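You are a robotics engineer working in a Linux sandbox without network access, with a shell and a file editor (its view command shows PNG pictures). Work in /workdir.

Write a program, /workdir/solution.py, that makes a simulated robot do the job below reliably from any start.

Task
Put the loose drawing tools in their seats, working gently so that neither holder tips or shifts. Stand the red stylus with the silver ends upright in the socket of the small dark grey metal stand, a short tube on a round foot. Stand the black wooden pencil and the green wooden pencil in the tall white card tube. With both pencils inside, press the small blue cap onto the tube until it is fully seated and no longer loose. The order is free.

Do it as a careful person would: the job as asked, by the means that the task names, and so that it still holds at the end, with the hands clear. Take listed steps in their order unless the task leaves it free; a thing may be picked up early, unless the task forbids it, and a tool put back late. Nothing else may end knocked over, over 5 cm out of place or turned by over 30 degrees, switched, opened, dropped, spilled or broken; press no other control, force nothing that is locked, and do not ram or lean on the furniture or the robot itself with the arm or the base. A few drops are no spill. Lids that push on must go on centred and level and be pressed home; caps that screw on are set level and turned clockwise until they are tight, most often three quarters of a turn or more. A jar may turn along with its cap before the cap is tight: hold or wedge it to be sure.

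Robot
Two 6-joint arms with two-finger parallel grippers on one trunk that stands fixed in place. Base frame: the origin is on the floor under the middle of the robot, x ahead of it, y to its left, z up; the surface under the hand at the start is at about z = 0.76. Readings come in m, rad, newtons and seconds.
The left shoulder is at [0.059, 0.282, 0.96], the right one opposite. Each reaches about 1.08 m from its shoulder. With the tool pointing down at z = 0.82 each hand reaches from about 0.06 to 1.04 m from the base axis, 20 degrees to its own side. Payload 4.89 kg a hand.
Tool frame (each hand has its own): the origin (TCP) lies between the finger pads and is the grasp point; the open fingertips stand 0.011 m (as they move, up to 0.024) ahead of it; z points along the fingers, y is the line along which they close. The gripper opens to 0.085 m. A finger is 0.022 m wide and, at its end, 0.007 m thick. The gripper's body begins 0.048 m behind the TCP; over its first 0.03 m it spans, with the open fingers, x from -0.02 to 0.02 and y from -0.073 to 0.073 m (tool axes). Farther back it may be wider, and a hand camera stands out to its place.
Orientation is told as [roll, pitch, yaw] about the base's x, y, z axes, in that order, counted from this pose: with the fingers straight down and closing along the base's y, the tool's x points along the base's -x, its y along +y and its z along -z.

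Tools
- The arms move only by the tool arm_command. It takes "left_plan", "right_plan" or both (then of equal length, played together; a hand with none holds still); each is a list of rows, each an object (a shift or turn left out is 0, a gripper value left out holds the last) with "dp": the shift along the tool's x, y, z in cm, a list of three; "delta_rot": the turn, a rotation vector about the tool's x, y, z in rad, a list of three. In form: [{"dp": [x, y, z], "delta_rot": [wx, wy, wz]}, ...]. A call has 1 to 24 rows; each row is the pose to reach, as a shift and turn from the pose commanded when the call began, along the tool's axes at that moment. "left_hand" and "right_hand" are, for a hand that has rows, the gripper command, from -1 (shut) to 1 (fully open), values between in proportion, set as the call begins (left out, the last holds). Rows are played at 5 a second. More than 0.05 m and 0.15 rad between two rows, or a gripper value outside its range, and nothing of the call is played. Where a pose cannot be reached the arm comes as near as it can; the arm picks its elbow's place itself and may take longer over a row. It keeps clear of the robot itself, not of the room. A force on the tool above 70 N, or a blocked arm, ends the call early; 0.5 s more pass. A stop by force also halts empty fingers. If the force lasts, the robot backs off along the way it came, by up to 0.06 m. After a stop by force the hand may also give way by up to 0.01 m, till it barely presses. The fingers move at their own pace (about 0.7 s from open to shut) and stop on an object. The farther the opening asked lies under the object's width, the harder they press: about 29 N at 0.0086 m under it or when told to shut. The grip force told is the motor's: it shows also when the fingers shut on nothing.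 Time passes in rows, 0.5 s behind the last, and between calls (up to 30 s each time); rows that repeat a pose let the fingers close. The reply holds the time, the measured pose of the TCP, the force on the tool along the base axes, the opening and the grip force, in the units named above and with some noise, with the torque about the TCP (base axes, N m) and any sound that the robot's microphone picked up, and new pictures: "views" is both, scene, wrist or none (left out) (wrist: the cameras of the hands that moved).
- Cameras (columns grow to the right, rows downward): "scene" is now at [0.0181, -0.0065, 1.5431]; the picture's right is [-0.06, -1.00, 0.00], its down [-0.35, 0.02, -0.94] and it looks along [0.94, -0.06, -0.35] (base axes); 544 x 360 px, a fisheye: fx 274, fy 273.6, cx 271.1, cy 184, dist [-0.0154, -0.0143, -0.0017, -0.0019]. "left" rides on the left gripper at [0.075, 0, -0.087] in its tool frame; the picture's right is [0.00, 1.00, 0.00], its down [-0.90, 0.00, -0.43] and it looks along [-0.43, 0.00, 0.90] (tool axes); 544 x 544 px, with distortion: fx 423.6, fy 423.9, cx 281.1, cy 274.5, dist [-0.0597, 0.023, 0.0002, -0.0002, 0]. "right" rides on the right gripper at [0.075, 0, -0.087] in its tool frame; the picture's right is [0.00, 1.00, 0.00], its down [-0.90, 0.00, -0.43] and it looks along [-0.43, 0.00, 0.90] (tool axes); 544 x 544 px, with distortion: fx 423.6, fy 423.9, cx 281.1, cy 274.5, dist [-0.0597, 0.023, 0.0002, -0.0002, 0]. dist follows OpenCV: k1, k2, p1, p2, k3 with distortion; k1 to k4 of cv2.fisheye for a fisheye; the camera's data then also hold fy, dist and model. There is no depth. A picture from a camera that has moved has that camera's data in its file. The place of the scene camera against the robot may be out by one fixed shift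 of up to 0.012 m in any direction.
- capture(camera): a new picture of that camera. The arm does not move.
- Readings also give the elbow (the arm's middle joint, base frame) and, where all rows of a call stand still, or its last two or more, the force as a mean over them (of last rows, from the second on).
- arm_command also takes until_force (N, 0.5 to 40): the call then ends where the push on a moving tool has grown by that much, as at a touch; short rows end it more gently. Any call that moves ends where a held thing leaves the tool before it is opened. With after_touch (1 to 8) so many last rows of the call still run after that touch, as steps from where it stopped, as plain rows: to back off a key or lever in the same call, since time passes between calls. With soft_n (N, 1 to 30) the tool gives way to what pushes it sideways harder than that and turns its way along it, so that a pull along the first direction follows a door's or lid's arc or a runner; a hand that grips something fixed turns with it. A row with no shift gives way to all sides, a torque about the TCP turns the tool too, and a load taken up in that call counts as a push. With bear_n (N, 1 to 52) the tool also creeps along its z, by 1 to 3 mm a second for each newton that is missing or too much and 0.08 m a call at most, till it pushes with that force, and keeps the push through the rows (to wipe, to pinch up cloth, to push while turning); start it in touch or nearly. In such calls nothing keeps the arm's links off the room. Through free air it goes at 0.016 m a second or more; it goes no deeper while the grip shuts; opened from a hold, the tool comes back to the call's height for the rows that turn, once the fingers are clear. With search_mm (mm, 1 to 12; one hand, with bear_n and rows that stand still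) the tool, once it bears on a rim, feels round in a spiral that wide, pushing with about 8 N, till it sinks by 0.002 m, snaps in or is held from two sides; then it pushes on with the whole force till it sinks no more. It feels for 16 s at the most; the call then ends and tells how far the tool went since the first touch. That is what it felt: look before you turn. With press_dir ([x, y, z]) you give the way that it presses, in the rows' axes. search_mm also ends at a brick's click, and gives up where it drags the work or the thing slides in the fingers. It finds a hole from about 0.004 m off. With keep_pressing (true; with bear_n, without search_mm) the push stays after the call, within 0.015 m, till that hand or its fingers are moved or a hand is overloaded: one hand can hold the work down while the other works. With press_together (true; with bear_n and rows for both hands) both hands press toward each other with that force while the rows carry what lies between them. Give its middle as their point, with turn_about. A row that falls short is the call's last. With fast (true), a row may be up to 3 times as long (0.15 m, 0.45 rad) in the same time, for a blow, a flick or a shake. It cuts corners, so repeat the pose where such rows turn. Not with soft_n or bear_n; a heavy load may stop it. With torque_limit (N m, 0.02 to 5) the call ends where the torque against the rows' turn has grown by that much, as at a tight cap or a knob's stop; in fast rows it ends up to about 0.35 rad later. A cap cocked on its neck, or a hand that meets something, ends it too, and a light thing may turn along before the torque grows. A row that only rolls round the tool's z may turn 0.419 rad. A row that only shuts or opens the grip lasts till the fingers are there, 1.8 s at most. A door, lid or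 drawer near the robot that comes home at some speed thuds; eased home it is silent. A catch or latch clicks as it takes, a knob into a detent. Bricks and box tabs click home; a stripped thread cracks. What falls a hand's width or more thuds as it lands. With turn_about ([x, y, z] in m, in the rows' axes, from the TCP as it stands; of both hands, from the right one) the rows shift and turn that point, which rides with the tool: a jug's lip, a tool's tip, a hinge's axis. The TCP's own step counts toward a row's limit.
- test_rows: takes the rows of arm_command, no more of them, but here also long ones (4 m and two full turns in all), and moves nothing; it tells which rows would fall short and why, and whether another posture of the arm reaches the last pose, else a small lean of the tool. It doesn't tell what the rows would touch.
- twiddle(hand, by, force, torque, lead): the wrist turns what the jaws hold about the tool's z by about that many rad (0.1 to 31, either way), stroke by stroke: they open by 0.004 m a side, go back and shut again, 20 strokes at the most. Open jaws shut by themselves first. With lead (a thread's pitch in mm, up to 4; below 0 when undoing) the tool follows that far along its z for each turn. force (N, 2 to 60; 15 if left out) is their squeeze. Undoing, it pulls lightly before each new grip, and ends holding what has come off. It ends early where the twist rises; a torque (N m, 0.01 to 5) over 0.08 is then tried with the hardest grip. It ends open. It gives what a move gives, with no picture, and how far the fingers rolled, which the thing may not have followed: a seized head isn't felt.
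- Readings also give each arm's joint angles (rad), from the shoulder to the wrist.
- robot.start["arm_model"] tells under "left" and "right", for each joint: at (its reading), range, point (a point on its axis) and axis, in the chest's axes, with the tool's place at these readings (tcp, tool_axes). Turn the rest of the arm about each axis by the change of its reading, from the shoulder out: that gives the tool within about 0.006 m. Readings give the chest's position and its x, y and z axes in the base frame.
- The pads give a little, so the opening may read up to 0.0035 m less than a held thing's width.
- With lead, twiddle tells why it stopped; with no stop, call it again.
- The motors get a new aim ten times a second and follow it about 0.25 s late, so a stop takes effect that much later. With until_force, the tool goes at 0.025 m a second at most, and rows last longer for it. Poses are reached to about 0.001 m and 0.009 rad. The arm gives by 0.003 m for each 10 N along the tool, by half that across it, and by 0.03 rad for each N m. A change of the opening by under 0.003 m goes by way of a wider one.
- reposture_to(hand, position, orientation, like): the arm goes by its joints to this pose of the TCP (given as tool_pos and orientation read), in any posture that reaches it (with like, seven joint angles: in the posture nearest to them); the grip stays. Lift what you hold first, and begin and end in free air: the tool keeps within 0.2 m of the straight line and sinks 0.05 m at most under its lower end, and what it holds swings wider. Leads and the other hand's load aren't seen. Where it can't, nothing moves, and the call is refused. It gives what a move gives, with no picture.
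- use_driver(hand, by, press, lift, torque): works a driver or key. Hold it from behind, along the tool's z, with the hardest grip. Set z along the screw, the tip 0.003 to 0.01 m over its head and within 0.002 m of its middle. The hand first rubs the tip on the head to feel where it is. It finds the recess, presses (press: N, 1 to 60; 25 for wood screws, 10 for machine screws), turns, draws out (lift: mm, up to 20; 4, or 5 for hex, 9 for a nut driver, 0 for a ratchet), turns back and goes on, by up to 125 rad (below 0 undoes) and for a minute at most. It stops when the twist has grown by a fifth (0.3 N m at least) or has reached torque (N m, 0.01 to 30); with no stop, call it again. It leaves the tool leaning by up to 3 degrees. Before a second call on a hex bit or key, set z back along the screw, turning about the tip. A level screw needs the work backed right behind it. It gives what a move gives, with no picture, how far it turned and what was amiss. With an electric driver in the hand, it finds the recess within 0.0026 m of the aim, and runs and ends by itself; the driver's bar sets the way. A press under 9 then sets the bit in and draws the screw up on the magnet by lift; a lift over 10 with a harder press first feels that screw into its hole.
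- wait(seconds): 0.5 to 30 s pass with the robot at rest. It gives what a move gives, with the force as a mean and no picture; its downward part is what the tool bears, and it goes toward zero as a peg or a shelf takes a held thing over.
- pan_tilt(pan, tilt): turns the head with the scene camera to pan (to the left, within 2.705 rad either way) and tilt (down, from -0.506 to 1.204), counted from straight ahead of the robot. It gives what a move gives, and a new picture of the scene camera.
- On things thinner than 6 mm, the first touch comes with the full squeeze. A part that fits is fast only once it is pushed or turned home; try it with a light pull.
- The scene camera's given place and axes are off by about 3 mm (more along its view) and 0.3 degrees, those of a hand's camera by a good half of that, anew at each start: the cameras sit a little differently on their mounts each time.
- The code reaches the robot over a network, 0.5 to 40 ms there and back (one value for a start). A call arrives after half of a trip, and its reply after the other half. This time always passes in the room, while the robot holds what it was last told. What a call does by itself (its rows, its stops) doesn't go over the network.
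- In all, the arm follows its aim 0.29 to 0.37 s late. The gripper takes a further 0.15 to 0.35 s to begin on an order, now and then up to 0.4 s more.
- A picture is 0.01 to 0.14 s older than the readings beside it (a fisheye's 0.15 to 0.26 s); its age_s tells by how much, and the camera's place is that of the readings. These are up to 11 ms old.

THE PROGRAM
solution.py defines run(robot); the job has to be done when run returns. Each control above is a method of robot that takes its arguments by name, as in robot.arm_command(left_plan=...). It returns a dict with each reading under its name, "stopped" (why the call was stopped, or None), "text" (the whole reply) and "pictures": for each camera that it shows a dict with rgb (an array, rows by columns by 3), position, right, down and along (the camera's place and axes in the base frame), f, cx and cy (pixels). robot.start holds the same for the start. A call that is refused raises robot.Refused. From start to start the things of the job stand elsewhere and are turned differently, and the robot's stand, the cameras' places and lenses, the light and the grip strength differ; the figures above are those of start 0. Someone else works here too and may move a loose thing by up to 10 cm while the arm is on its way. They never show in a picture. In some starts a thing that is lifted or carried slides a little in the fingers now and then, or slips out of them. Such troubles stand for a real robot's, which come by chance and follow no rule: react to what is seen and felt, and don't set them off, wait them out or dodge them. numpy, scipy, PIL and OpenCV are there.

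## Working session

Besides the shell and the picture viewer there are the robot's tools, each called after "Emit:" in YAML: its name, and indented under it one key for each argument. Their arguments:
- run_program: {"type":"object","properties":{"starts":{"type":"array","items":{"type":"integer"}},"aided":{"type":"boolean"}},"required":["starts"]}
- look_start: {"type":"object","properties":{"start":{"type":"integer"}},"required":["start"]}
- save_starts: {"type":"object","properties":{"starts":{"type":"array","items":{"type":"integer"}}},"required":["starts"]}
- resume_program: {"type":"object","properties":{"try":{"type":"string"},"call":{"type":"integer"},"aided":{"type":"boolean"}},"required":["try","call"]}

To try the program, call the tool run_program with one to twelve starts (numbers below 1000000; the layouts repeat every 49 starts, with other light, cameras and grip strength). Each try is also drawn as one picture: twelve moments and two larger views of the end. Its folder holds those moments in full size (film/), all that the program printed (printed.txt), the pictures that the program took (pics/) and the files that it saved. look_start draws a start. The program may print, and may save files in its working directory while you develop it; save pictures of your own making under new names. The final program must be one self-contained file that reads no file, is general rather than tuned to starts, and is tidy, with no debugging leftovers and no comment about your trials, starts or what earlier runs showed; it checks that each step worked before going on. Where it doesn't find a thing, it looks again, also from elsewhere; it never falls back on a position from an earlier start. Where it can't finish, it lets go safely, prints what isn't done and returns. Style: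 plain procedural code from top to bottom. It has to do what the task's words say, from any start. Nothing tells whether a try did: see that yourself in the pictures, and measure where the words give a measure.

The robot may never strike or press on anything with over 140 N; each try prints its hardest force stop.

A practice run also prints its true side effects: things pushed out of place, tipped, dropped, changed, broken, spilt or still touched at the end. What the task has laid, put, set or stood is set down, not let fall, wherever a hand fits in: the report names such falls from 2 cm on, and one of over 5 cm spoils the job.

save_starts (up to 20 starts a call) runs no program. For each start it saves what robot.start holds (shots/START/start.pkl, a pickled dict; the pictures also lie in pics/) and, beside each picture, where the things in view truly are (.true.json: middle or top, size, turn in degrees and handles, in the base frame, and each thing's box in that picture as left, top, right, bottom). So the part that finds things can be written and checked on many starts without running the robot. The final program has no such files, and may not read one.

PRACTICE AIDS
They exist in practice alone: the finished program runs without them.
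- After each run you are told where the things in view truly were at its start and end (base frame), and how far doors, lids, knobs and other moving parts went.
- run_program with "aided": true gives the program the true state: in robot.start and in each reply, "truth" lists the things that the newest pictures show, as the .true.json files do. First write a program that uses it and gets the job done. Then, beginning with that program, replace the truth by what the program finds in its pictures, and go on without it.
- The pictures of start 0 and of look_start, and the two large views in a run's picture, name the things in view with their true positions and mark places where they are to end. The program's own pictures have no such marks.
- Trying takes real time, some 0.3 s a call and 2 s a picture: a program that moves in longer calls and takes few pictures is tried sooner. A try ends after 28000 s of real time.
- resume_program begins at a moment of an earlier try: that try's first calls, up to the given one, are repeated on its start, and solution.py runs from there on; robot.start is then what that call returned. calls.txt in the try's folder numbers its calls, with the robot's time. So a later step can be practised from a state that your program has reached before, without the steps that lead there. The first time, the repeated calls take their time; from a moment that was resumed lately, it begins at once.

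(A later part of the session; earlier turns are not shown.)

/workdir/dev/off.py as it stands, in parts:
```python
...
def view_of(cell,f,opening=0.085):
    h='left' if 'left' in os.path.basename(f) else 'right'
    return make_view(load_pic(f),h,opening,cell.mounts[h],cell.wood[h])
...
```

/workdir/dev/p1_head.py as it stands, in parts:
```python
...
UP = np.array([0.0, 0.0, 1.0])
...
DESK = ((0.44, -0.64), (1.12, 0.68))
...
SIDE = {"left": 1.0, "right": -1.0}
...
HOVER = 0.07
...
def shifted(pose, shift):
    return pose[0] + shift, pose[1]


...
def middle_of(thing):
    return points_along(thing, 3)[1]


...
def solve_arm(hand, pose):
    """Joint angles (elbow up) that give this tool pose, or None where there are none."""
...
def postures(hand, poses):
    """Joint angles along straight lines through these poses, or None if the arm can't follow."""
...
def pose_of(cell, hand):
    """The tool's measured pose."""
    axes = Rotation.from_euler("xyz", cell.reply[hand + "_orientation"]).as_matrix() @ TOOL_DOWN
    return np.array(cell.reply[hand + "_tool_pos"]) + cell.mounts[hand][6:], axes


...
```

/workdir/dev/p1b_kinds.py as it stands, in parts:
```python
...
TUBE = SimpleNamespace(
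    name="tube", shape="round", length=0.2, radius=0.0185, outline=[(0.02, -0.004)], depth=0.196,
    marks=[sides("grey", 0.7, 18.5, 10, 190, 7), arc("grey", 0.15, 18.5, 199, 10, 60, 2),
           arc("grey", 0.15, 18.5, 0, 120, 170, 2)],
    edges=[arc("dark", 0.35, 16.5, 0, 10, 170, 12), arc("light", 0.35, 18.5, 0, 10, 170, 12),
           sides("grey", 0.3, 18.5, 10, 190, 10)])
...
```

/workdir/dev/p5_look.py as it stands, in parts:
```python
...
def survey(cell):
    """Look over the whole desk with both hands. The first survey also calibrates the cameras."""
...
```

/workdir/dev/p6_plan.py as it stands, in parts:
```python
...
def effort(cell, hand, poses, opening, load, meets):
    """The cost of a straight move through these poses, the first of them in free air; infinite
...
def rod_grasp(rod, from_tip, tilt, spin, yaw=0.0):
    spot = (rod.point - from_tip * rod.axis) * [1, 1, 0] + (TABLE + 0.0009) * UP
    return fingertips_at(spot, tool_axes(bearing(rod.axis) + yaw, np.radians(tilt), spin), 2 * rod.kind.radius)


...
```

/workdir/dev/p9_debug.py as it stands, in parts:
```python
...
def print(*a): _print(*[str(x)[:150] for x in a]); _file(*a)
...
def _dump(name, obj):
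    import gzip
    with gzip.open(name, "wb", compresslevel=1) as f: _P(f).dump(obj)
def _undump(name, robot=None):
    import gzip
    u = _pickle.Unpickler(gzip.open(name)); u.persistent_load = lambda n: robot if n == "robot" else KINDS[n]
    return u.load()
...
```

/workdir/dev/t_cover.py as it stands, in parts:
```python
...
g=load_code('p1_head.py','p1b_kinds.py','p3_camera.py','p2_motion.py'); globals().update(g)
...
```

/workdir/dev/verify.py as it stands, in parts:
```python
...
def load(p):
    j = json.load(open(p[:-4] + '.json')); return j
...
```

Emit:
run_program:
  starts: [40,41,42,43,44,45,46,47,48]
  aided: false

```text
start 40: the program ran to its end; ended at 347 s after 139 calls; force stops 0; side effects: none; picture: runs/050_start40/film.png
truly, at the start (base frame, m): stylus middle [0.74, -0.016, 0.765], turned -50.0 degrees; stylus stand top [0.958, -0.097, 0.768], turned 89.0 degrees; drawing pencil middle [0.767, 0.375, 0.764], turned -113.0 degrees; pencil tube top [0.638, -0.071, 0.764], turned -80.0 degrees; drawing pencil middle [0.802, 0.136, 0.764], turned 90.0 degrees; card tube middle [0.638, -0.071, 0.86], turned -80.0 degrees; blue cap middle [0.67, -0.2, 0.765], turned -90.0 degrees
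truly, at the end (base frame, m): stylus middle [0.959, -0.097, 0.829], turned -20.0 degrees; stylus stand top [0.958, -0.097, 0.768], turned 89.0 degrees; pencil tube top [0.638, -0.071, 0.764], turned -78.0 degrees; card tube middle [0.638, -0.071, 0.86], turned -78.0 degrees
truly, parts that move: trackpad slides from 0 (shut) to 1 (open) mm: -0 at the start, -0 to -0 on the way, -0 at the end; laptop lid turns from 0 (shut) to 105 (open) degrees: 95.7 at the start, 95.7 to 95.7 on the way, 95.7 at the end; left arrow key slides from 0 (shut) to 1 (open) mm: -0 at the start, -0 to -0 on the way, -0 at the end; down arrow key slides from 0 (shut) to 1 (open) mm: -0 at the start, -0 to -0 on the way, -0 at the end; right arrow key slides from 0 (shut) to 1 (open) mm: -0 at the start, -0 to -0 on the way, -0 at the end; right ctrl key slides from 0 (shut) to 1 (open) mm: -0 at the start, -0 to -0 on the way, -0 at the end; menu key slides from 0 (shut) to 1 (open) mm: -0 at the start, -0 to -0 on the way, -0 at the end; up arrow key slides from 0 (shut) to 1 (open) mm: -0 at the start, -0 to -0 on the way, -0 at the end
All four things are seated.

start 41: the program ran to its end; ended at 356 s after 139 calls; force stops 0; side effects: none; picture: runs/050_start41/film.png
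truly, at the start (base frame, m): stylus middle [0.611, -0.082, 0.765], turned -12.0 degrees; stylus stand top [0.814, 0.132, 0.768], turned 80.0 degrees; drawing pencil middle [0.577, 0.366, 0.764], turned 39.0 degrees; pencil tube top [0.562, -0.438, 0.764], turned 48.0 degrees; drawing pencil middle [0.751, 0.219, 0.764], turned -25.0 degrees; card tube middle [0.562, -0.438, 0.86], turned 48.0 degrees; blue cap middle [0.57, -0.25, 0.765], turned -90.0 degrees
truly, at the end (base frame, m): stylus middle [0.813, 0.136, 0.829], turned 55.0 degrees; stylus stand top [0.814, 0.132, 0.768], turned 80.0 degrees; pencil tube top [0.562, -0.438, 0.764], turned 47.0 degrees; card tube middle [0.562, -0.438, 0.86], turned 47.0 degrees; blue cap middle [0.562, -0.438, 0.957], turned -105.0 degrees
truly, parts that move: trackpad slides from 0 (shut) to 1 (open) mm: -0 at the start, -0 to -0 on the way, -0 at the end; left ctrl key slides from 0 (shut) to 1 (open) mm: -0 at the start, -0 to -0 on the way, -0 at the end; fn key slides from 0 (shut) to 1 (open) mm: -0 at the start, -0 to -0 on the way, -0 at the end; left alt key slides from 0 (shut) to 1 (open) mm: -0 at the start, -0 to -0 on the way, -0 at the end; left shift key slides from 0 (shut) to 1 (open) mm: -0 at the start, -0 to -0 on the way, -0 at the end; letter z key slides from 0 (shut) to 1 (open) mm: -0 at the start, -0 to -0 on the way, -0 at the end; letter x key slides from 0 (shut) to 1 (open) mm: -0 at the start, -0 to -0 on the way, -0 at the end; caps lock key slides from 0 (shut) to 1 (open) mm: -0 at the start, -0 to -0 on the way, -0 at the end
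All four things are seated.

start 42: the program ran to its end; ended at 355 s after 136 calls; force stops 0; side effects: none; picture: runs/050_start42/film.png
truly, at the start (base frame, m): stylus middle [0.904, 0.052, 0.765], turned -140.0 degrees; stylus stand top [0.956, 0.283, 0.768], turned 158.0 degrees; drawing pencil middle [0.746, 0.369, 0.764], turned -53.0 degrees; pencil tube top [0.727, -0.324, 0.764], turned -90.0 degrees; drawing pencil middle [0.778, 0.5, 0.764], turned -7.0 degrees; card tube middle [0.727, -0.324, 0.86], turned -90.0 degrees; blue cap middle [0.62, -0.2, 0.765], turned -90.0 degrees
truly, at the end (base frame, m): stylus middle [0.96, 0.286, 0.829], turned 33.0 degrees; stylus stand top [0.956, 0.283, 0.768], turned 158.0 degrees; pencil tube top [0.727, -0.324, 0.764], turned -90.0 degrees; card tube middle [0.727, -0.324, 0.86], turned -90.0 degrees
truly, parts that move: trackpad slides from 0 (shut) to 1 (open) mm: -0 at the start, -0 to -0 on the way, -0 at the end; laptop lid turns from 0 (shut) to 105 (open) degrees: 95.7 at the start, 95.7 to 95.7 on the way, 95.7 at the end; left alt key slides from 0 (shut) to 1 (open) mm: -0 at the start, -0 to -0 on the way, -0 at the end; fn key slides from 0 (shut) to 1 (open) mm: -0 at the start, -0 to -0 on the way, -0 at the end; space bar slides from 0 (shut) to 1 (open) mm: -0 at the start, -0 to -0 on the way, -0 at the end; left ctrl key slides from 0 (shut) to 1 (open) mm: -0 at the start, -0 to -0 on the way, -0 at the end; letter x key slides from 0 (shut) to 1 (open) mm: -0 at the start, -0 to -0 on the way, -0 at the end; letter z key slides from 0 (shut) to 1 (open) mm: -0 at the start, -0 to -0 on the way, -0 at the end
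All four things are seated.

start 43: the program ran to its end; ended at 518 s after 105 calls; force stops 0; side effects: none; picture: runs/050_start43/film.png
truly, at the start (base frame, m): stylus middle [0.662, -0.038, 0.765], turned 66.0 degrees; stylus stand top [0.933, -0.059, 0.768], turned 85.0 degrees; drawing pencil middle [0.697, 0.239, 0.764], turned -4.0 degrees; pencil tube top [0.928, -0.248, 0.764], turned -18.0 degrees; drawing pencil middle [1.031, 0.183, 0.764], turned -106.0 degrees; card tube middle [0.928, -0.248, 0.86], turned -18.0 degrees; blue cap middle [0.67, -0.2, 0.765], turned -90.0 degrees
truly, at the end (base frame, m): stylus middle [0.938, -0.059, 0.829], turned -22.0 degrees; stylus stand top [0.933, -0.059, 0.768], turned 85.0 degrees; pencil tube top [0.928, -0.248, 0.764], turned -18.0 degrees; drawing pencil middle [1.031, 0.183, 0.764], turned -106.0 degrees; card tube middle [0.928, -0.248, 0.86], turned -18.0 degrees
truly, parts that move: trackpad slides from 0 (shut) to 1 (open) mm: -0 at the start, -0 to -0 on the way, -0 at the end; right arrow key slides from 0 (shut) to 1 (open) mm: -0 at the start, -0 to -0 on the way, -0 at the end; down arrow key slides from 0 (shut) to 1 (open) mm: -0 at the start, -0 to -0 on the way, -0 at the end; left arrow key slides from 0 (shut) to 1 (open) mm: -0 at the start, -0 to -0 on the way, -0 at the end; up arrow key slides from 0 (shut) to 1 (open) mm: -0 at the start, -0 to -0 on the way, -0 at the end; left ctrl key slides from 0 (shut) to 1 (open) mm: -0 at the start, -0 to -0 on the way, -0 at the end; fn key slides from 0 (shut) to 1 (open) mm: -0 at the start, -0 to -0 on the way, -0 at the end; right ctrl key slides from 0 (shut) to 1 (open) mm: -0 at the start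, -0 to -0 on the way, -0 at the end
Trouble: no hand can take the green pencil from where it lies.
Trouble: no hand can take the green pencil from where it lies.
Trouble: no hand can take the green pencil from where it lies.
Trouble: no hand can take the green pencil from where it lies.
Trouble: no hand can take the green pencil from where it lies.
Trouble: no hand can take the green pencil from where it lies.
Trouble: no hand can take the green pencil from where it lies.
Trouble: no hand can take the green pencil from where it lies.
Trouble: no hand can take the green pencil from where it lies.
Trouble: no hand can take the green pencil from where it lies.
Trouble: no hand can take the green pencil from where it lies.
Trouble: no hand can take the green pencil from where it lies.
Trouble: no hand can take the green pencil from where it lies.
Trouble: no hand can take the green pencil from where it lies.
Not seated: green pencil, cap.

start 44: the program ran to its end; ended at 480 s after 206 calls; force stops 0; side effects: none; picture: runs/050_start44/film.png
truly, at the start (base frame, m): stylus middle [0.873, 0.212, 0.765], turned 84.0 degrees; stylus stand top [0.744, 0.014, 0.768], turned -113.0 degrees; drawing pencil middle [0.634, 0.152, 0.764], turned 56.0 degrees; pencil tube top [0.849, -0.081, 0.764], turned 83.0 degrees; drawing pencil middle [0.582, 0.317, 0.764], turned -137.0 degrees; card tube middle [0.849, -0.081, 0.86], turned 83.0 degrees; blue cap middle [0.62, -0.25, 0.765], turned -90.0 degrees
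truly, at the end (base frame, m): stylus middle [0.748, 0.013, 0.829], turned -42.0 degrees; stylus stand top [0.744, 0.014, 0.768], turned -113.0 degrees; pencil tube top [0.849, -0.081, 0.764], turned 87.0 degrees; card tube middle [0.849, -0.081, 0.86], turned 87.0 degrees
truly, parts that move: trackpad slides from 0 (shut) to 1 (open) mm: -0 at the start, -0 to -0 on the way, -0 at the end; space bar slides from 0 (shut) to 1 (open) mm: -0 at the start, -0 to -0 on the way, -0 at the end; right alt key slides from 0 (shut) to 1 (open) mm: -0 at the start, -0 to -0 on the way, -0 at the end; menu key slides from 0 (shut) to 1 (open) mm: -0 at the start, -0 to -0 on the way, -0 at the end; left alt key slides from 0 (shut) to 1 (open) mm: -0 at the start, -0 to -0 on the way, -0 at the end; right ctrl key slides from 0 (shut) to 1 (open) mm: -0 at the start, -0 to -0 on the way, -0 at the end; fn key slides from 0 (shut) to 1 (open) mm: -0 at the start, -0 to -0 on the way, -0 at the end; left arrow key slides from 0 (shut) to 1 (open) mm: -0 at the start, -0 to -0 on the way, -0 at the end
Trouble: the fingers stand 0.0 mm apart: they don't hold the black pencil.
Trouble: the right arm was stopped on its way (stopped in row 13 (right hand): the held thing left the tool).
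All four things are seated.

start 45: the program ran to its end; ended at 372 s after 150 calls; force stops 0; side effects: none; picture: runs/050_start45/film.png
truly, at the start (base frame, m): stylus middle [0.796, 0.152, 0.765], turned -174.0 degrees; stylus stand top [0.915, -0.033, 0.768], turned 61.0 degrees; drawing pencil middle [0.717, 0.533, 0.764], turned -99.0 degrees; pencil tube top [0.597, -0.107, 0.764], turned 91.0 degrees; drawing pencil middle [0.607, 0.421, 0.764], turned 147.0 degrees; card tube middle [0.597, -0.107, 0.86], turned 91.0 degrees; blue cap middle [0.57, -0.2, 0.765], turned -90.0 degrees
truly, at the end (base frame, m): stylus middle [0.919, -0.034, 0.829], turned -31.0 degrees; stylus stand top [0.915, -0.033, 0.768], turned 61.0 degrees; pencil tube top [0.597, -0.107, 0.764], turned 91.0 degrees; card tube middle [0.597, -0.107, 0.86], turned 91.0 degrees
truly, parts that move: trackpad slides from 0 (shut) to 1 (open) mm: -0 at the start, -0 to -0 on the way, -0 at the end; laptop lid turns from 0 (shut) to 105 (open) degrees: 95.7 at the start, 95.7 to 95.7 on the way, 95.7 at the end; space bar slides from 0 (shut) to 1 (open) mm: -0 at the start, -0 to -0 on the way, -0 at the end; right alt key slides from 0 (shut) to 1 (open) mm: -0 at the start, -0 to -0 on the way, -0 at the end; menu key slides from 0 (shut) to 1 (open) mm: -0 at the start, -0 to -0 on the way, -0 at the end; right ctrl key slides from 0 (shut) to 1 (open) mm: -0 at the start, -0 to -0 on the way, -0 at the end; left arrow key slides from 0 (shut) to 1 (open) mm: -0 at the start, -0 to -0 on the way, -0 at the end; left alt key slides from 0 (shut) to 1 (open) mm: -0 at the start, -0 to -0 on the way, -0 at the end
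Trouble: the fingers stand 0.0 mm apart: they don't hold the black pencil.
All four things are seated.

start 46: the program ran to its end; ended at 357 s after 140 calls; force stops 0; side effects: none; picture: runs/050_start46/film.png
truly, at the start (base frame, m): stylus middle [0.524, 0.06, 0.765], turned 167.0 degrees; stylus stand top [0.71, 0.084, 0.768], turned 109.0 degrees; drawing pencil middle [0.563, 0.277, 0.764], turned 106.0 degrees; pencil tube top [0.835, -0.217, 0.764], turned -146.0 degrees; drawing pencil middle [0.701, 0.493, 0.764], turned 76.0 degrees; card tube middle [0.835, -0.217, 0.86], turned -146.0 degrees; blue cap middle [0.57, -0.25, 0.765], turned -90.0 degrees; computer mouse middle [0.825, -0.41, 0.779], turned 6.0 degrees; stylus stand middle [0.71, 0.084, 0.785], turned 109.0 degrees
truly, at the end (base frame, m): stylus middle [0.709, 0.082, 0.829], turned -72.0 degrees; stylus stand top [0.71, 0.084, 0.768], turned 109.0 degrees; pencil tube top [0.83, -0.218, 0.764], turned -146.0 degrees; card tube middle [0.83, -0.218, 0.86], turned -146.0 degrees
truly, parts that move: trackpad slides from 0 (shut) to 1 (open) mm: -0 at the start, -0 to -0 on the way, -0 at the end; right arrow key slides from 0 (shut) to 1 (open) mm: -0 at the start, -0 to -0 on the way, -0 at the end; down arrow key slides from 0 (shut) to 1 (open) mm: -0 at the start, -0 to -0 on the way, -0 at the end; left arrow key slides from 0 (shut) to 1 (open) mm: -0 at the start, -0 to -0 on the way, -0 at the end; up arrow key slides from 0 (shut) to 1 (open) mm: -0 at the start, -0 to -0 on the way, -0 at the end; right ctrl key slides from 0 (shut) to 1 (open) mm: -0 at the start, -0 to -0 on the way, -0 at the end; right alt key slides from 0 (shut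) to 1 (open) mm: -0 at the start, -0 to -0 on the way, -0 at the end; menu key slides from 0 (shut) to 1 (open) mm: -0 at the start, -0 to -0 on the way, -0 at the end
All four things are seated.

start 47: the program ran to its end; ended at 360 s after 145 calls; force stops 0; side effects: none; picture: runs/050_start47/film.png
truly, at the start (base frame, m): stylus middle [0.678, -0.091, 0.765], turned 174.0 degrees; stylus stand top [0.85, 0.109, 0.768], turned -22.0 degrees; drawing pencil middle [0.666, 0.308, 0.764], turned -78.0 degrees; pencil tube top [0.772, -0.164, 0.764], turned -66.0 degrees; drawing pencil middle [0.627, 0.054, 0.764], turned -24.0 degrees; card tube middle [0.772, -0.164, 0.86], turned -66.0 degrees; blue cap middle [0.62, -0.3, 0.765], turned -90.0 degrees
truly, at the end (base frame, m): stylus middle [0.855, 0.108, 0.829], turned -35.0 degrees; stylus stand top [0.85, 0.109, 0.768], turned -22.0 degrees; pencil tube top [0.772, -0.165, 0.764], turned -68.0 degrees; card tube middle [0.772, -0.165, 0.86], turned -68.0 degrees
truly, parts that move: trackpad slides from 0 (shut) to 1 (open) mm: -0 at the start, -0 to -0 on the way, -0 at the end; right alt key slides from 0 (shut) to 1 (open) mm: -0 at the start, -0 to -0 on the way, -0 at the end; space bar slides from 0 (shut) to 1 (open) mm: -0 at the start, -0 to -0 on the way, -0 at the end; menu key slides from 0 (shut) to 1 (open) mm: -0 at the start, -0 to -0 on the way, -0 at the end; left arrow key slides from 0 (shut) to 1 (open) mm: -0 at the start, -0 to -0 on the way, -0 at the end; right ctrl key slides from 0 (shut) to 1 (open) mm: -0 at the start, -0 to -0 on the way, -0 at the end; down arrow key slides from 0 (shut) to 1 (open) mm: -0 at the start, -0 to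 -0 on the way, -0 at the end; left alt key slides from 0 (shut) to 1 (open) mm: -0 at the start, -0 to -0 on the way, -0 at the end
All four things are seated.

start 48: the program ran to its end; ended at 402 s after 166 calls; force stops 0; side effects: none; picture: runs/050_start48/film.png
truly, at the start (base frame, m): stylus middle [0.51, -0.149, 0.765], turned -57.0 degrees; stylus stand top [0.804, -0.221, 0.768], turned -106.0 degrees; drawing pencil middle [0.711, 0.087, 0.764], turned 119.0 degrees; pencil tube top [0.854, -0.362, 0.764], turned -138.0 degrees; drawing pencil middle [0.733, 0.446, 0.764], turned 116.0 degrees; card tube middle [0.854, -0.362, 0.86], turned -138.0 degrees; blue cap middle [0.57, -0.3, 0.765], turned -90.0 degrees
truly, at the end (base frame, m): stylus middle [0.804, -0.221, 0.829], turned -14.0 degrees; stylus stand top [0.804, -0.221, 0.768], turned -106.0 degrees; pencil tube top [0.854, -0.362, 0.764], turned -138.0 degrees; card tube middle [0.854, -0.362, 0.86], turned -138.0 degrees
truly, parts that move: trackpad slides from 0 (shut) to 1 (open) mm: -0 at the start, -0 to -0 on the way, -0 at the end; space bar slides from 0 (shut) to 1 (open) mm: -0 at the start, -0 to -0 on the way, -0 at the end; laptop lid turns from 0 (shut) to 105 (open) degrees: 95.7 at the start, 95.7 to 95.7 on the way, 95.7 at the end; right arrow key slides from 0 (shut) to 1 (open) mm: -0 at the start, -0 to -0 on the way, -0 at the end; down arrow key slides from 0 (shut) to 1 (open) mm: -0 at the start, -0 to -0 on the way, -0 at the end; up arrow key slides from 0 (shut) to 1 (open) mm: -0 at the start, -0 to -0 on the way, -0 at the end; left arrow key slides from 0 (shut) to 1 (open) mm: -0 at the start, -0 to -0 on the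 way, -0 at the end; right shift key slides from 0 (shut) to 1 (open) mm: -0 at the start, -0 to -0 on the way, -0 at the end
All four things are seated.
```

```bash
cd /workdir/runs/050_start43 && ls pics | grep png | tr '\n' ' '; python3 - <<'EOF'
import cv2, numpy as np, glob
ps = sorted(glob.glob('pics/*_left.png'))[1:8]
ims=[cv2.resize(cv2.imread(p),(400,400)) for p in ps[:6]]
cv2.imwrite('/tmp/v/a.png', np.vstack([np.hstack(ims[:3]),np.hstack(ims[3:])]))
EOF
cat /workdir/dev/t_plan.py | head -60; cat /workdir/dev/off.py | head -40
```

```text
000_left.png 000_right.png 000_scene.png 004_left.png 006_left.png 009_left.png 011_left.png 014_left.png 016_left.png 019_left.png 023_right.png 025_right.png 028_right.png 030_right.png 033_right.png 035_right.png 038_right.png 043_right.png 057_left.png 058_right.png 070_right.png 073_left.png 076_left.png 079_left.png 082_left.png 085_left.png 088_left.png 091_left.png 103_right.png 104_left.png 115_left.png 117_left.png 120_left.png 123_left.png 126_left.png 129_left.png 132_left.png 135_left.png import sys; sys.path.insert(0,'/workdir/dev')
from lib import *
g=load_code(*ALL); globals().update(g)
def fake_cell(s):
    d=pickle.load(open('/workdir/shots/%d/start.pkl'%s,'rb'))
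    cell=SimpleNamespace(robot=None, reply=d, load=dict.fromkeys(SIDE), grip=None, things={}, last_seen={}, seated=set(),
        erasers=[], tried=[], snapped=False, surveys=1, mounts=dict.fromkeys(SIDE, np.zeros(9)),
        wood=dict.fromkeys(SIDE, 0), room=np.ones((1, 1)), clutter_height=CLUTTER_HEIGHT, desk_edge=0.55)
    T=true_things('x_start%d'%s)
    for i,(c,y) in enumerate(T['pencils']):
        k=KINDS[PENCILS[i]]; cell.things[PENCILS[i]]=make_thing(k,c+0.086*heading(y),heading(y))
    if 'stylus' in T: c,y=T['stylus']; cell.things['stylus']=make_thing(STYLUS,c+0.0605*heading(y),heading(y))
    if 'cap' in T: cell.things['cap']=make_thing(CAP,T['cap'][0]*[1,1,0]+(TABLE+0.01)*UP,UP)
    for n in ('stand','tube'):
        if n in T: cell.things[n]=make_thing(KINDS[n],T[n][0]*[1,1,0]+(TABLE+KINDS[n].length)*UP,UP)
    return cell
if __name__=='__main__':
    for hand,side in SIDE.items():
        for x, y, distance, azimuth, lean, spin in SURVEY:
            q=solve_arm(hand,camera_pose((x, side * y, TABLE), distance, *np.radians([side * azimuth, lean, side * spin])))
            print(hand,None if q is None else np.round(q,2))
    for s in map(int,sys.argv[1:]):
        cell=fake_cell(s)
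        print(s,{n:np.round(middle_of(t)[:2],2).tolist() for n,t in cell.things.items()})
        for name in (*PENCILS,'cap','stylus'):
            if name not in cell.things or KINDS[name].holder not in cell.things: print('  missing',name); continue
            t0=time.time(); thing=cell.things[name]
            costs={}; grip=direct_grip(cell,name,thing,costs)
            txt='direct %s %.2f'%(grip.hand,grip.cost) if grip else None
            if not grip:
                grasps = seating_grasps(thing) if thing.kind is CAP else carrying_grasps(thing)
                grip, pose = plan_laying(cell, name, grips(cell, name, thing, grasps)[:6], costs)
                txt='RELAY %s %.2f to %s'%(grip.hand,grip.cost,np.round(pose[0],2)) if grip else 'FAIL'
            print('  ',name,{k:round(v,2) for k,v in costs.items()},txt,'%.1fs'%(time.time()-t0))
            del cell.things[name]
import sys; sys.path.insert(0,'/workdir')
import subprocess; src=''.join(open('/workdir/dev/%s.py'%n).read() for n in 'p1_head p1b_kinds p3_camera p4_find p2_motion p5_look p6_plan p7_job p9_debug'.split())
import os; os.makedirs('/tmp/off',exist_ok=True); os.chdir('/tmp/off')
exec(compile(src,'sol','exec'))
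undump=_undump; show=_show; crop=_crop; print=_print
def state(name):
    c,a=_undump('/workdir/runs/'+name); _S.cell=c; c.tried=getattr(c,"tried",[]); return c,a
def case(name):
    vs,a,tr=_undump(name if name[0]=='/' else '/workdir/runs/'+name)
    for v in vs: v.colours=v.colours.astype(np.float32)
    return vs,a,(tr.get('things',[]) if isinstance(tr,dict) else tr)
import glob, json
def load_pic(path):
    d=json.load(open(path[:-4]+'.json')); d['rgb']=cv2.imread(path)[...,::-1].copy(); return d
def first_state(run):
    f=min(glob.glob('/workdir/runs/%s/state_*.gz'%run),key=lambda f:int(f.split('state_')[1].split('_')[0])); return state(f[14:])[0]
def view_of(cell,f,opening=0.085):
    h='left' if 'left' in os.path.basename(f) else 'right'
    return make_view(load_pic(f),h,opening,cell.mounts[h],cell.wood[h])
def svy(run,k=0):
    cell=first_state(run)
    fs=[f for f in sorted(glob.glob('/workdir/runs/%s/pics/*.png'%run)) if not os.path.basename(f).startswith('000') and 'scene' not in f][14*k:14*k+14]
    return cell,[view_of(cell,f) for f in fs]
def pic_at(run,n):
    caps=[int(l.split()[0]) for l in open('/workdir/runs/%s/calls.txt'%run) if 'capture' in l]
    fs=[f for f in sorted(glob.glob('/workdir/runs/%s/pics/*.png'%run)) if not os.path.basename(f).startswith('000')]
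    return fs[caps.index(n)]
```

View /tmp/v/a.png

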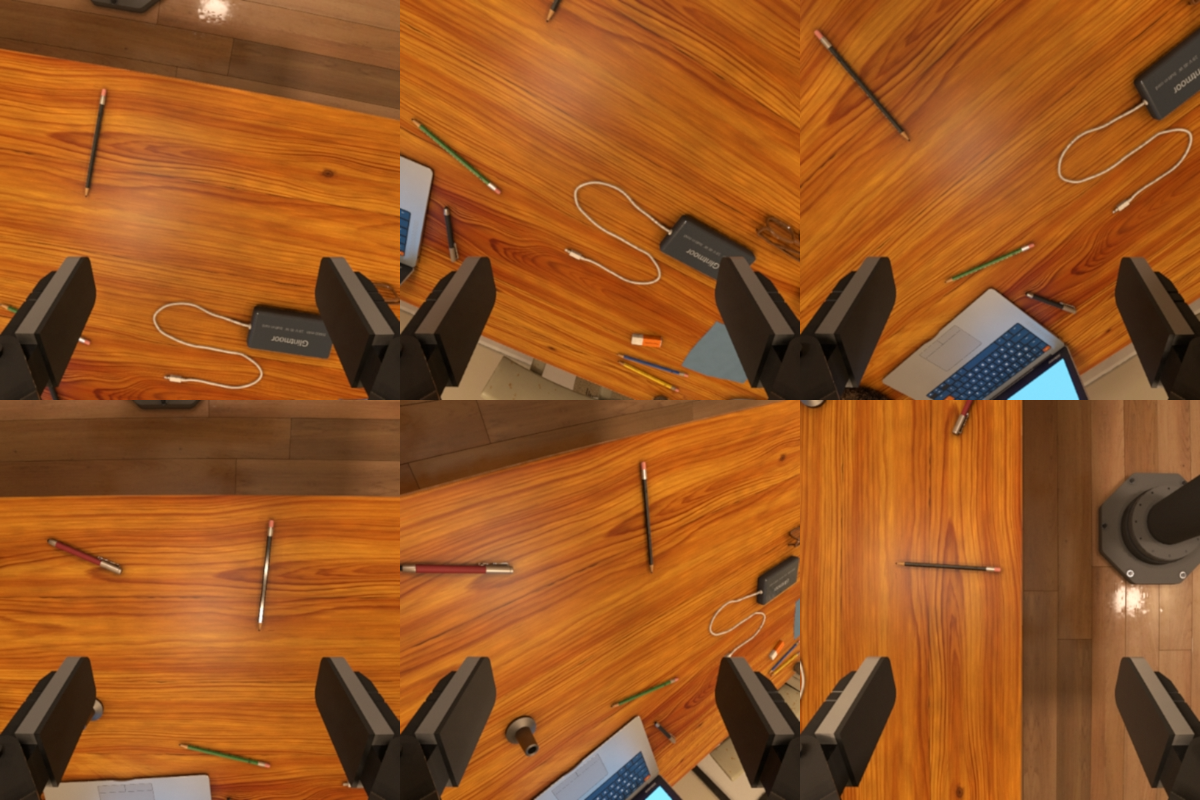

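```bash
cd /workdir/dev && cat t_cover.py; cat > t_far.py <<'EOF'
exec(open('/workdir/dev/off.py').read())
import pickle
def rebuild(run):
    fs=[f for f in sorted(glob.glob('/workdir/runs/%s/pics/*.png'%run)) if not os.path.basename(f).startswith('000')][:14]
    start=pickle.load(open('/workdir/shots/0/start.pkl','rb'))
    cell = SimpleNamespace(robot=None, reply=start, load=dict.fromkeys(SIDE), grip=None, things={}, last_seen={}, seated=set(),
        erasers=[], tried=[], snapped=False, surveys=0, mounts=dict.fromkeys(SIDE, np.zeros(9)),
        wood=dict.fromkeys(SIDE, 0), room=np.zeros((1, 1)), clutter_height=TUBE.length, desk_edge=DESK[0][0])
    cell.aim = {hand: pose_of(cell, hand) for hand in SIDE}
    it=iter(fs); g=globals()
    keep={k:g[k] for k in ('park','open_fully','travel','take_view')}
    g.update(park=lambda *a:None, open_fully=lambda *a:None, travel=lambda *a:None, take_view=lambda c,h:view_of(c,next(it)))
    survey(cell); g.update(keep)
    return cell
if __name__=='__main__':
    cell=rebuild(sys.argv[1]); _dump('/tmp/cell_%s.gz'%sys.argv[1],(cell,()))
    for n,t in cell.things.items(): print(n,_th(t),middle_of(t))
EOF
python3 t_far.py 050_start43 && ls /tmp/off | head -20
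```

```text
from lib import *
g=load_code('p1_head.py','p1b_kinds.py','p3_camera.py','p2_motion.py'); globals().update(g)
base=load_pic('../runs/010_start0/pics/004_left.png'); base.update(cx=272,cy=272,f=432,fy=432)
V=make_view(base,'left',0.085,np.zeros(9),0)
def cover(row,step):
    grid=level_grid(((0.47,-0.62),(1.1,0.6201)),TABLE,step)
    x,y,dist,az,lean,spin=row
    p,R=camera_pose((x,y,TABLE),dist,*np.radians([az,lean,spin])); q=solve_arm('left',(p,R))
    if q is None or strain(q[None])>0.12: return None
    if (arm_balls('left',q,0.085)[0][0,:,2]-arm_balls('left',q,0.085)[1])[:50].min()<1.03: return None
    V.place,V.axes=p+R@CAMERA_PLACE,R@CAMERA_AXES
    c=np.isfinite(sample(V,grid)[...,0])*np.clip((0.75-np.linalg.norm(grid-V.place,axis=-1))/0.15,0,1)
    obl=np.linalg.norm((grid-V.place)[...,:2],axis=-1)>0.06
    t=obl*np.mean([np.isfinite(sample(V,grid+h*UP)[...,0]) for h in np.linspace(0.01,0.19,5)],0)
    return c,t
def total(C):
    cnt=sum(c+c[:,::-1] for c,t in C); tube=np.sort([t for c,t in C]+[t[:,::-1] for c,t in C],0)[-3:].mean(0)
    return cnt,tube
def cost(C):
    cnt,tube=total(C); return (np.maximum(3-cnt,0)**3).mean()+30*((1-tube[1:-3,5:-5])**3).mean()
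S=[(0.7,0.45,0.5,0,10,0),(0.98,0.45,0.5,0,28,0),(1.0,0.15,0.5,-20,30,0),(0.66,0.05,0.45,-20,10,0),(0.75,0.12,0.45,0,10,80),(0.68,0.36,0.46,0,5,-90),(0.7,0.2,0.42,0,15,-150)]
S0=list(S); rng=np.random.default_rng(0)
if len(sys.argv)>1: S=eval(sys.argv[1])
C=[cover(r,0.02) for r in S]; print([c is None for c in C]); best=cost(C)
for it in range(0 if len(sys.argv)>1 else 5000):
    i=rng.integers(len(S)); r=np.array(S[i])+rng.integers(-1,2,6)*[0.02,0.02,0.02,10,5,10]*(rng.random(6)<0.5)
    if abs(r[5]-S0[i][5])>20 or r[2]>0.52 or r[4]<0 or abs(r[3])>40: continue
    c=cover(r,0.02)
    if c is None: continue
    k=cost(C[:i]+[c]+C[i+1:])
    if k<best: best=k; C[i]=c; S[i]=tuple(float(round(x,2)) for x in r)
print(best,S)
for r in S: print(np.round(solve_arm('left',camera_pose((r[0],r[1],TABLE),r[2],*np.radians(r[3:]))),2))
cnt,tube=total([cover(r,0.004) for r in S])
a=cv2.applyColorMap(np.clip(cnt*50,0,255).astype(np.uint8),cv2.COLORMAP_JET); b=cv2.applyColorMap((tube*255).astype(np.uint8),cv2.COLORMAP_JET)
cv2.imwrite('../viz/cover.png',cv2.resize(np.hstack([a[::-1,::-1],b[::-1,::-1]]),None,fx=3,fy=3,interpolation=0))
tube pt [ 0.927  -0.2483  0.96  ] ax [0. 0. 1.] sc 0.58 [ 0.927  -0.2483  0.86  ]
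stand pt [ 0.9327 -0.0588  0.81  ] ax [0. 0. 1.] sc 0.75 [ 0.9327 -0.0588  0.785 ]
black pencil pt [0.7837 0.2349 0.764 ] ax [ 0.999 -0.051  0.   ] sc 0.76 [0.6978 0.2394 0.764 ]
green pencil pt [1.0073 0.0997 0.764 ] ax [-0.27  -0.963  0.   ] sc 0.78 [1.0305 0.1825 0.764 ]
cap pt [ 0.6707 -0.2004  0.77  ] ax [0. 0. 1.] sc 0.70 [ 0.6707 -0.2004  0.765 ]
stylus pt [ 0.6411 -0.0931  0.7645] ax [-0.4   -0.916  0.   ] sc 0.86 [ 0.6653 -0.0376  0.7645]
case_0_rod.gz
dbg_01_rod.png
dbg_map0.png
log.txt
```

```bash
cd /workdir/dev && cat > /tmp/q1.py <<'EOF'
exec(open('/workdir/dev/off.py').read())
cell,_=_undump('/tmp/cell_050_start43.gz'); _S.cell=cell
del cell.things['black pencil']
rod=cell.things['green pencil']; name='green pencil'
for h in (0.07,0.015):
  cell.clutter_height=h
  for yawset in ((0,0.45,-0.45),(0.7,-0.7),(0.9,-0.9),(1.1,-1.1)):
    n=[0,0,0]; ex=[]
    for share,tilt,spin,yaw,hand in product((0.52,0.33,0.68,0.17,0.9),(0,20,-20,40,-40,55,-55),(0,np.pi),yawset,SIDE):
        pose=rod_grasp(rod,share*rod.kind.length,tilt,spin,yaw)
        n[0]+=solve_arm(hand,pose) is not None
        if postures(hand,[shifted(pose,HOVER*UP),pose]) is not None:
            n[1]+=1
            e=effort(cell,hand,[shifted(pose,HOVER*UP),pose],0.028 if abs(yaw)<0.5 else 0.05,None,[name])
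            if e<np.inf: n[2]+=1; ex.append((round(e,2),hand,share,tilt,round(spin),yaw))
    print(h,yawset,n,sorted(ex)[:5])
EOF
python3 /tmp/q1.py
```

```text
0.07 (0, 0.45, -0.45) [0, 0, 0] []
0.07 (0.7, -0.7) [38, 38, 27] [(np.float64(0.64), 'left', 0.9, -40, 0, -0.7), (np.float64(0.64), 'left', 0.9, -40, 3, -0.7), (np.float64(0.68), 'left', 0.68, -40, 0, -0.7), (np.float64(0.68), 'left', 0.68, -40, 3, -0.7), (np.float64(0.8), 'left', 0.17, 40, 0, 0.7)]
0.07 (0.9, -0.9) [40, 40, 28] [(np.float64(0.13), 'left', 0.17, 40, 0, 0.9), (np.float64(0.13), 'left', 0.17, 40, 3, 0.9), (np.float64(0.13), 'left', 0.33, 40, 0, 0.9), (np.float64(0.13), 'left', 0.33, 40, 3, 0.9), (np.float64(0.2), 'left', 0.68, -40, 3, -0.9)]
0.07 (1.1, -1.1) [40, 40, 27] [(np.float64(0.0), 'left', 0.9, 40, 3, 1.1), (np.float64(0.01), 'left', 0.17, -40, 3, -1.1), (np.float64(0.13), 'left', 0.17, 40, 0, 1.1), (np.float64(0.13), 'left', 0.17, 40, 3, 1.1), (np.float64(0.13), 'left', 0.33, -40, 3, -1.1)]
0.015 (0, 0.45, -0.45) [0, 0, 0] []
0.015 (0.7, -0.7) [38, 38, 28] [(np.float64(0.54), 'left', 0.17, 40, 0, 0.7), (np.float64(0.54), 'left', 0.17, 40, 3, 0.7), (np.float64(0.63), 'left', 0.33, 40, 0, 0.7), (np.float64(0.63), 'left', 0.33, 40, 3, 0.7), (np.float64(0.64), 'left', 0.9, -40, 0, -0.7)]
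0.015 (0.9, -0.9) [40, 40, 30] [(np.float64(0.13), 'left', 0.17, 40, 0, 0.9), (np.float64(0.13), 'left', 0.17, 40, 3, 0.9), (np.float64(0.13), 'left', 0.33, 40, 0, 0.9), (np.float64(0.13), 'left', 0.33, 40, 3, 0.9), (np.float64(0.2), 'left', 0.68, -40, 3, -0.9)]
0.015 (1.1, -1.1) [40, 40, 27] [(np.float64(0.0), 'left', 0.9, 40, 0, 1.1), (np.float64(0.0), 'left', 0.9, 40, 3, 1.1), (np.float64(0.01), 'left', 0.17, -40, 3, -1.1), (np.float64(0.13), 'left', 0.17, 40, 0, 1.1), (np.float64(0.13), 'left', 0.17, 40, 3, 1.1)]
```

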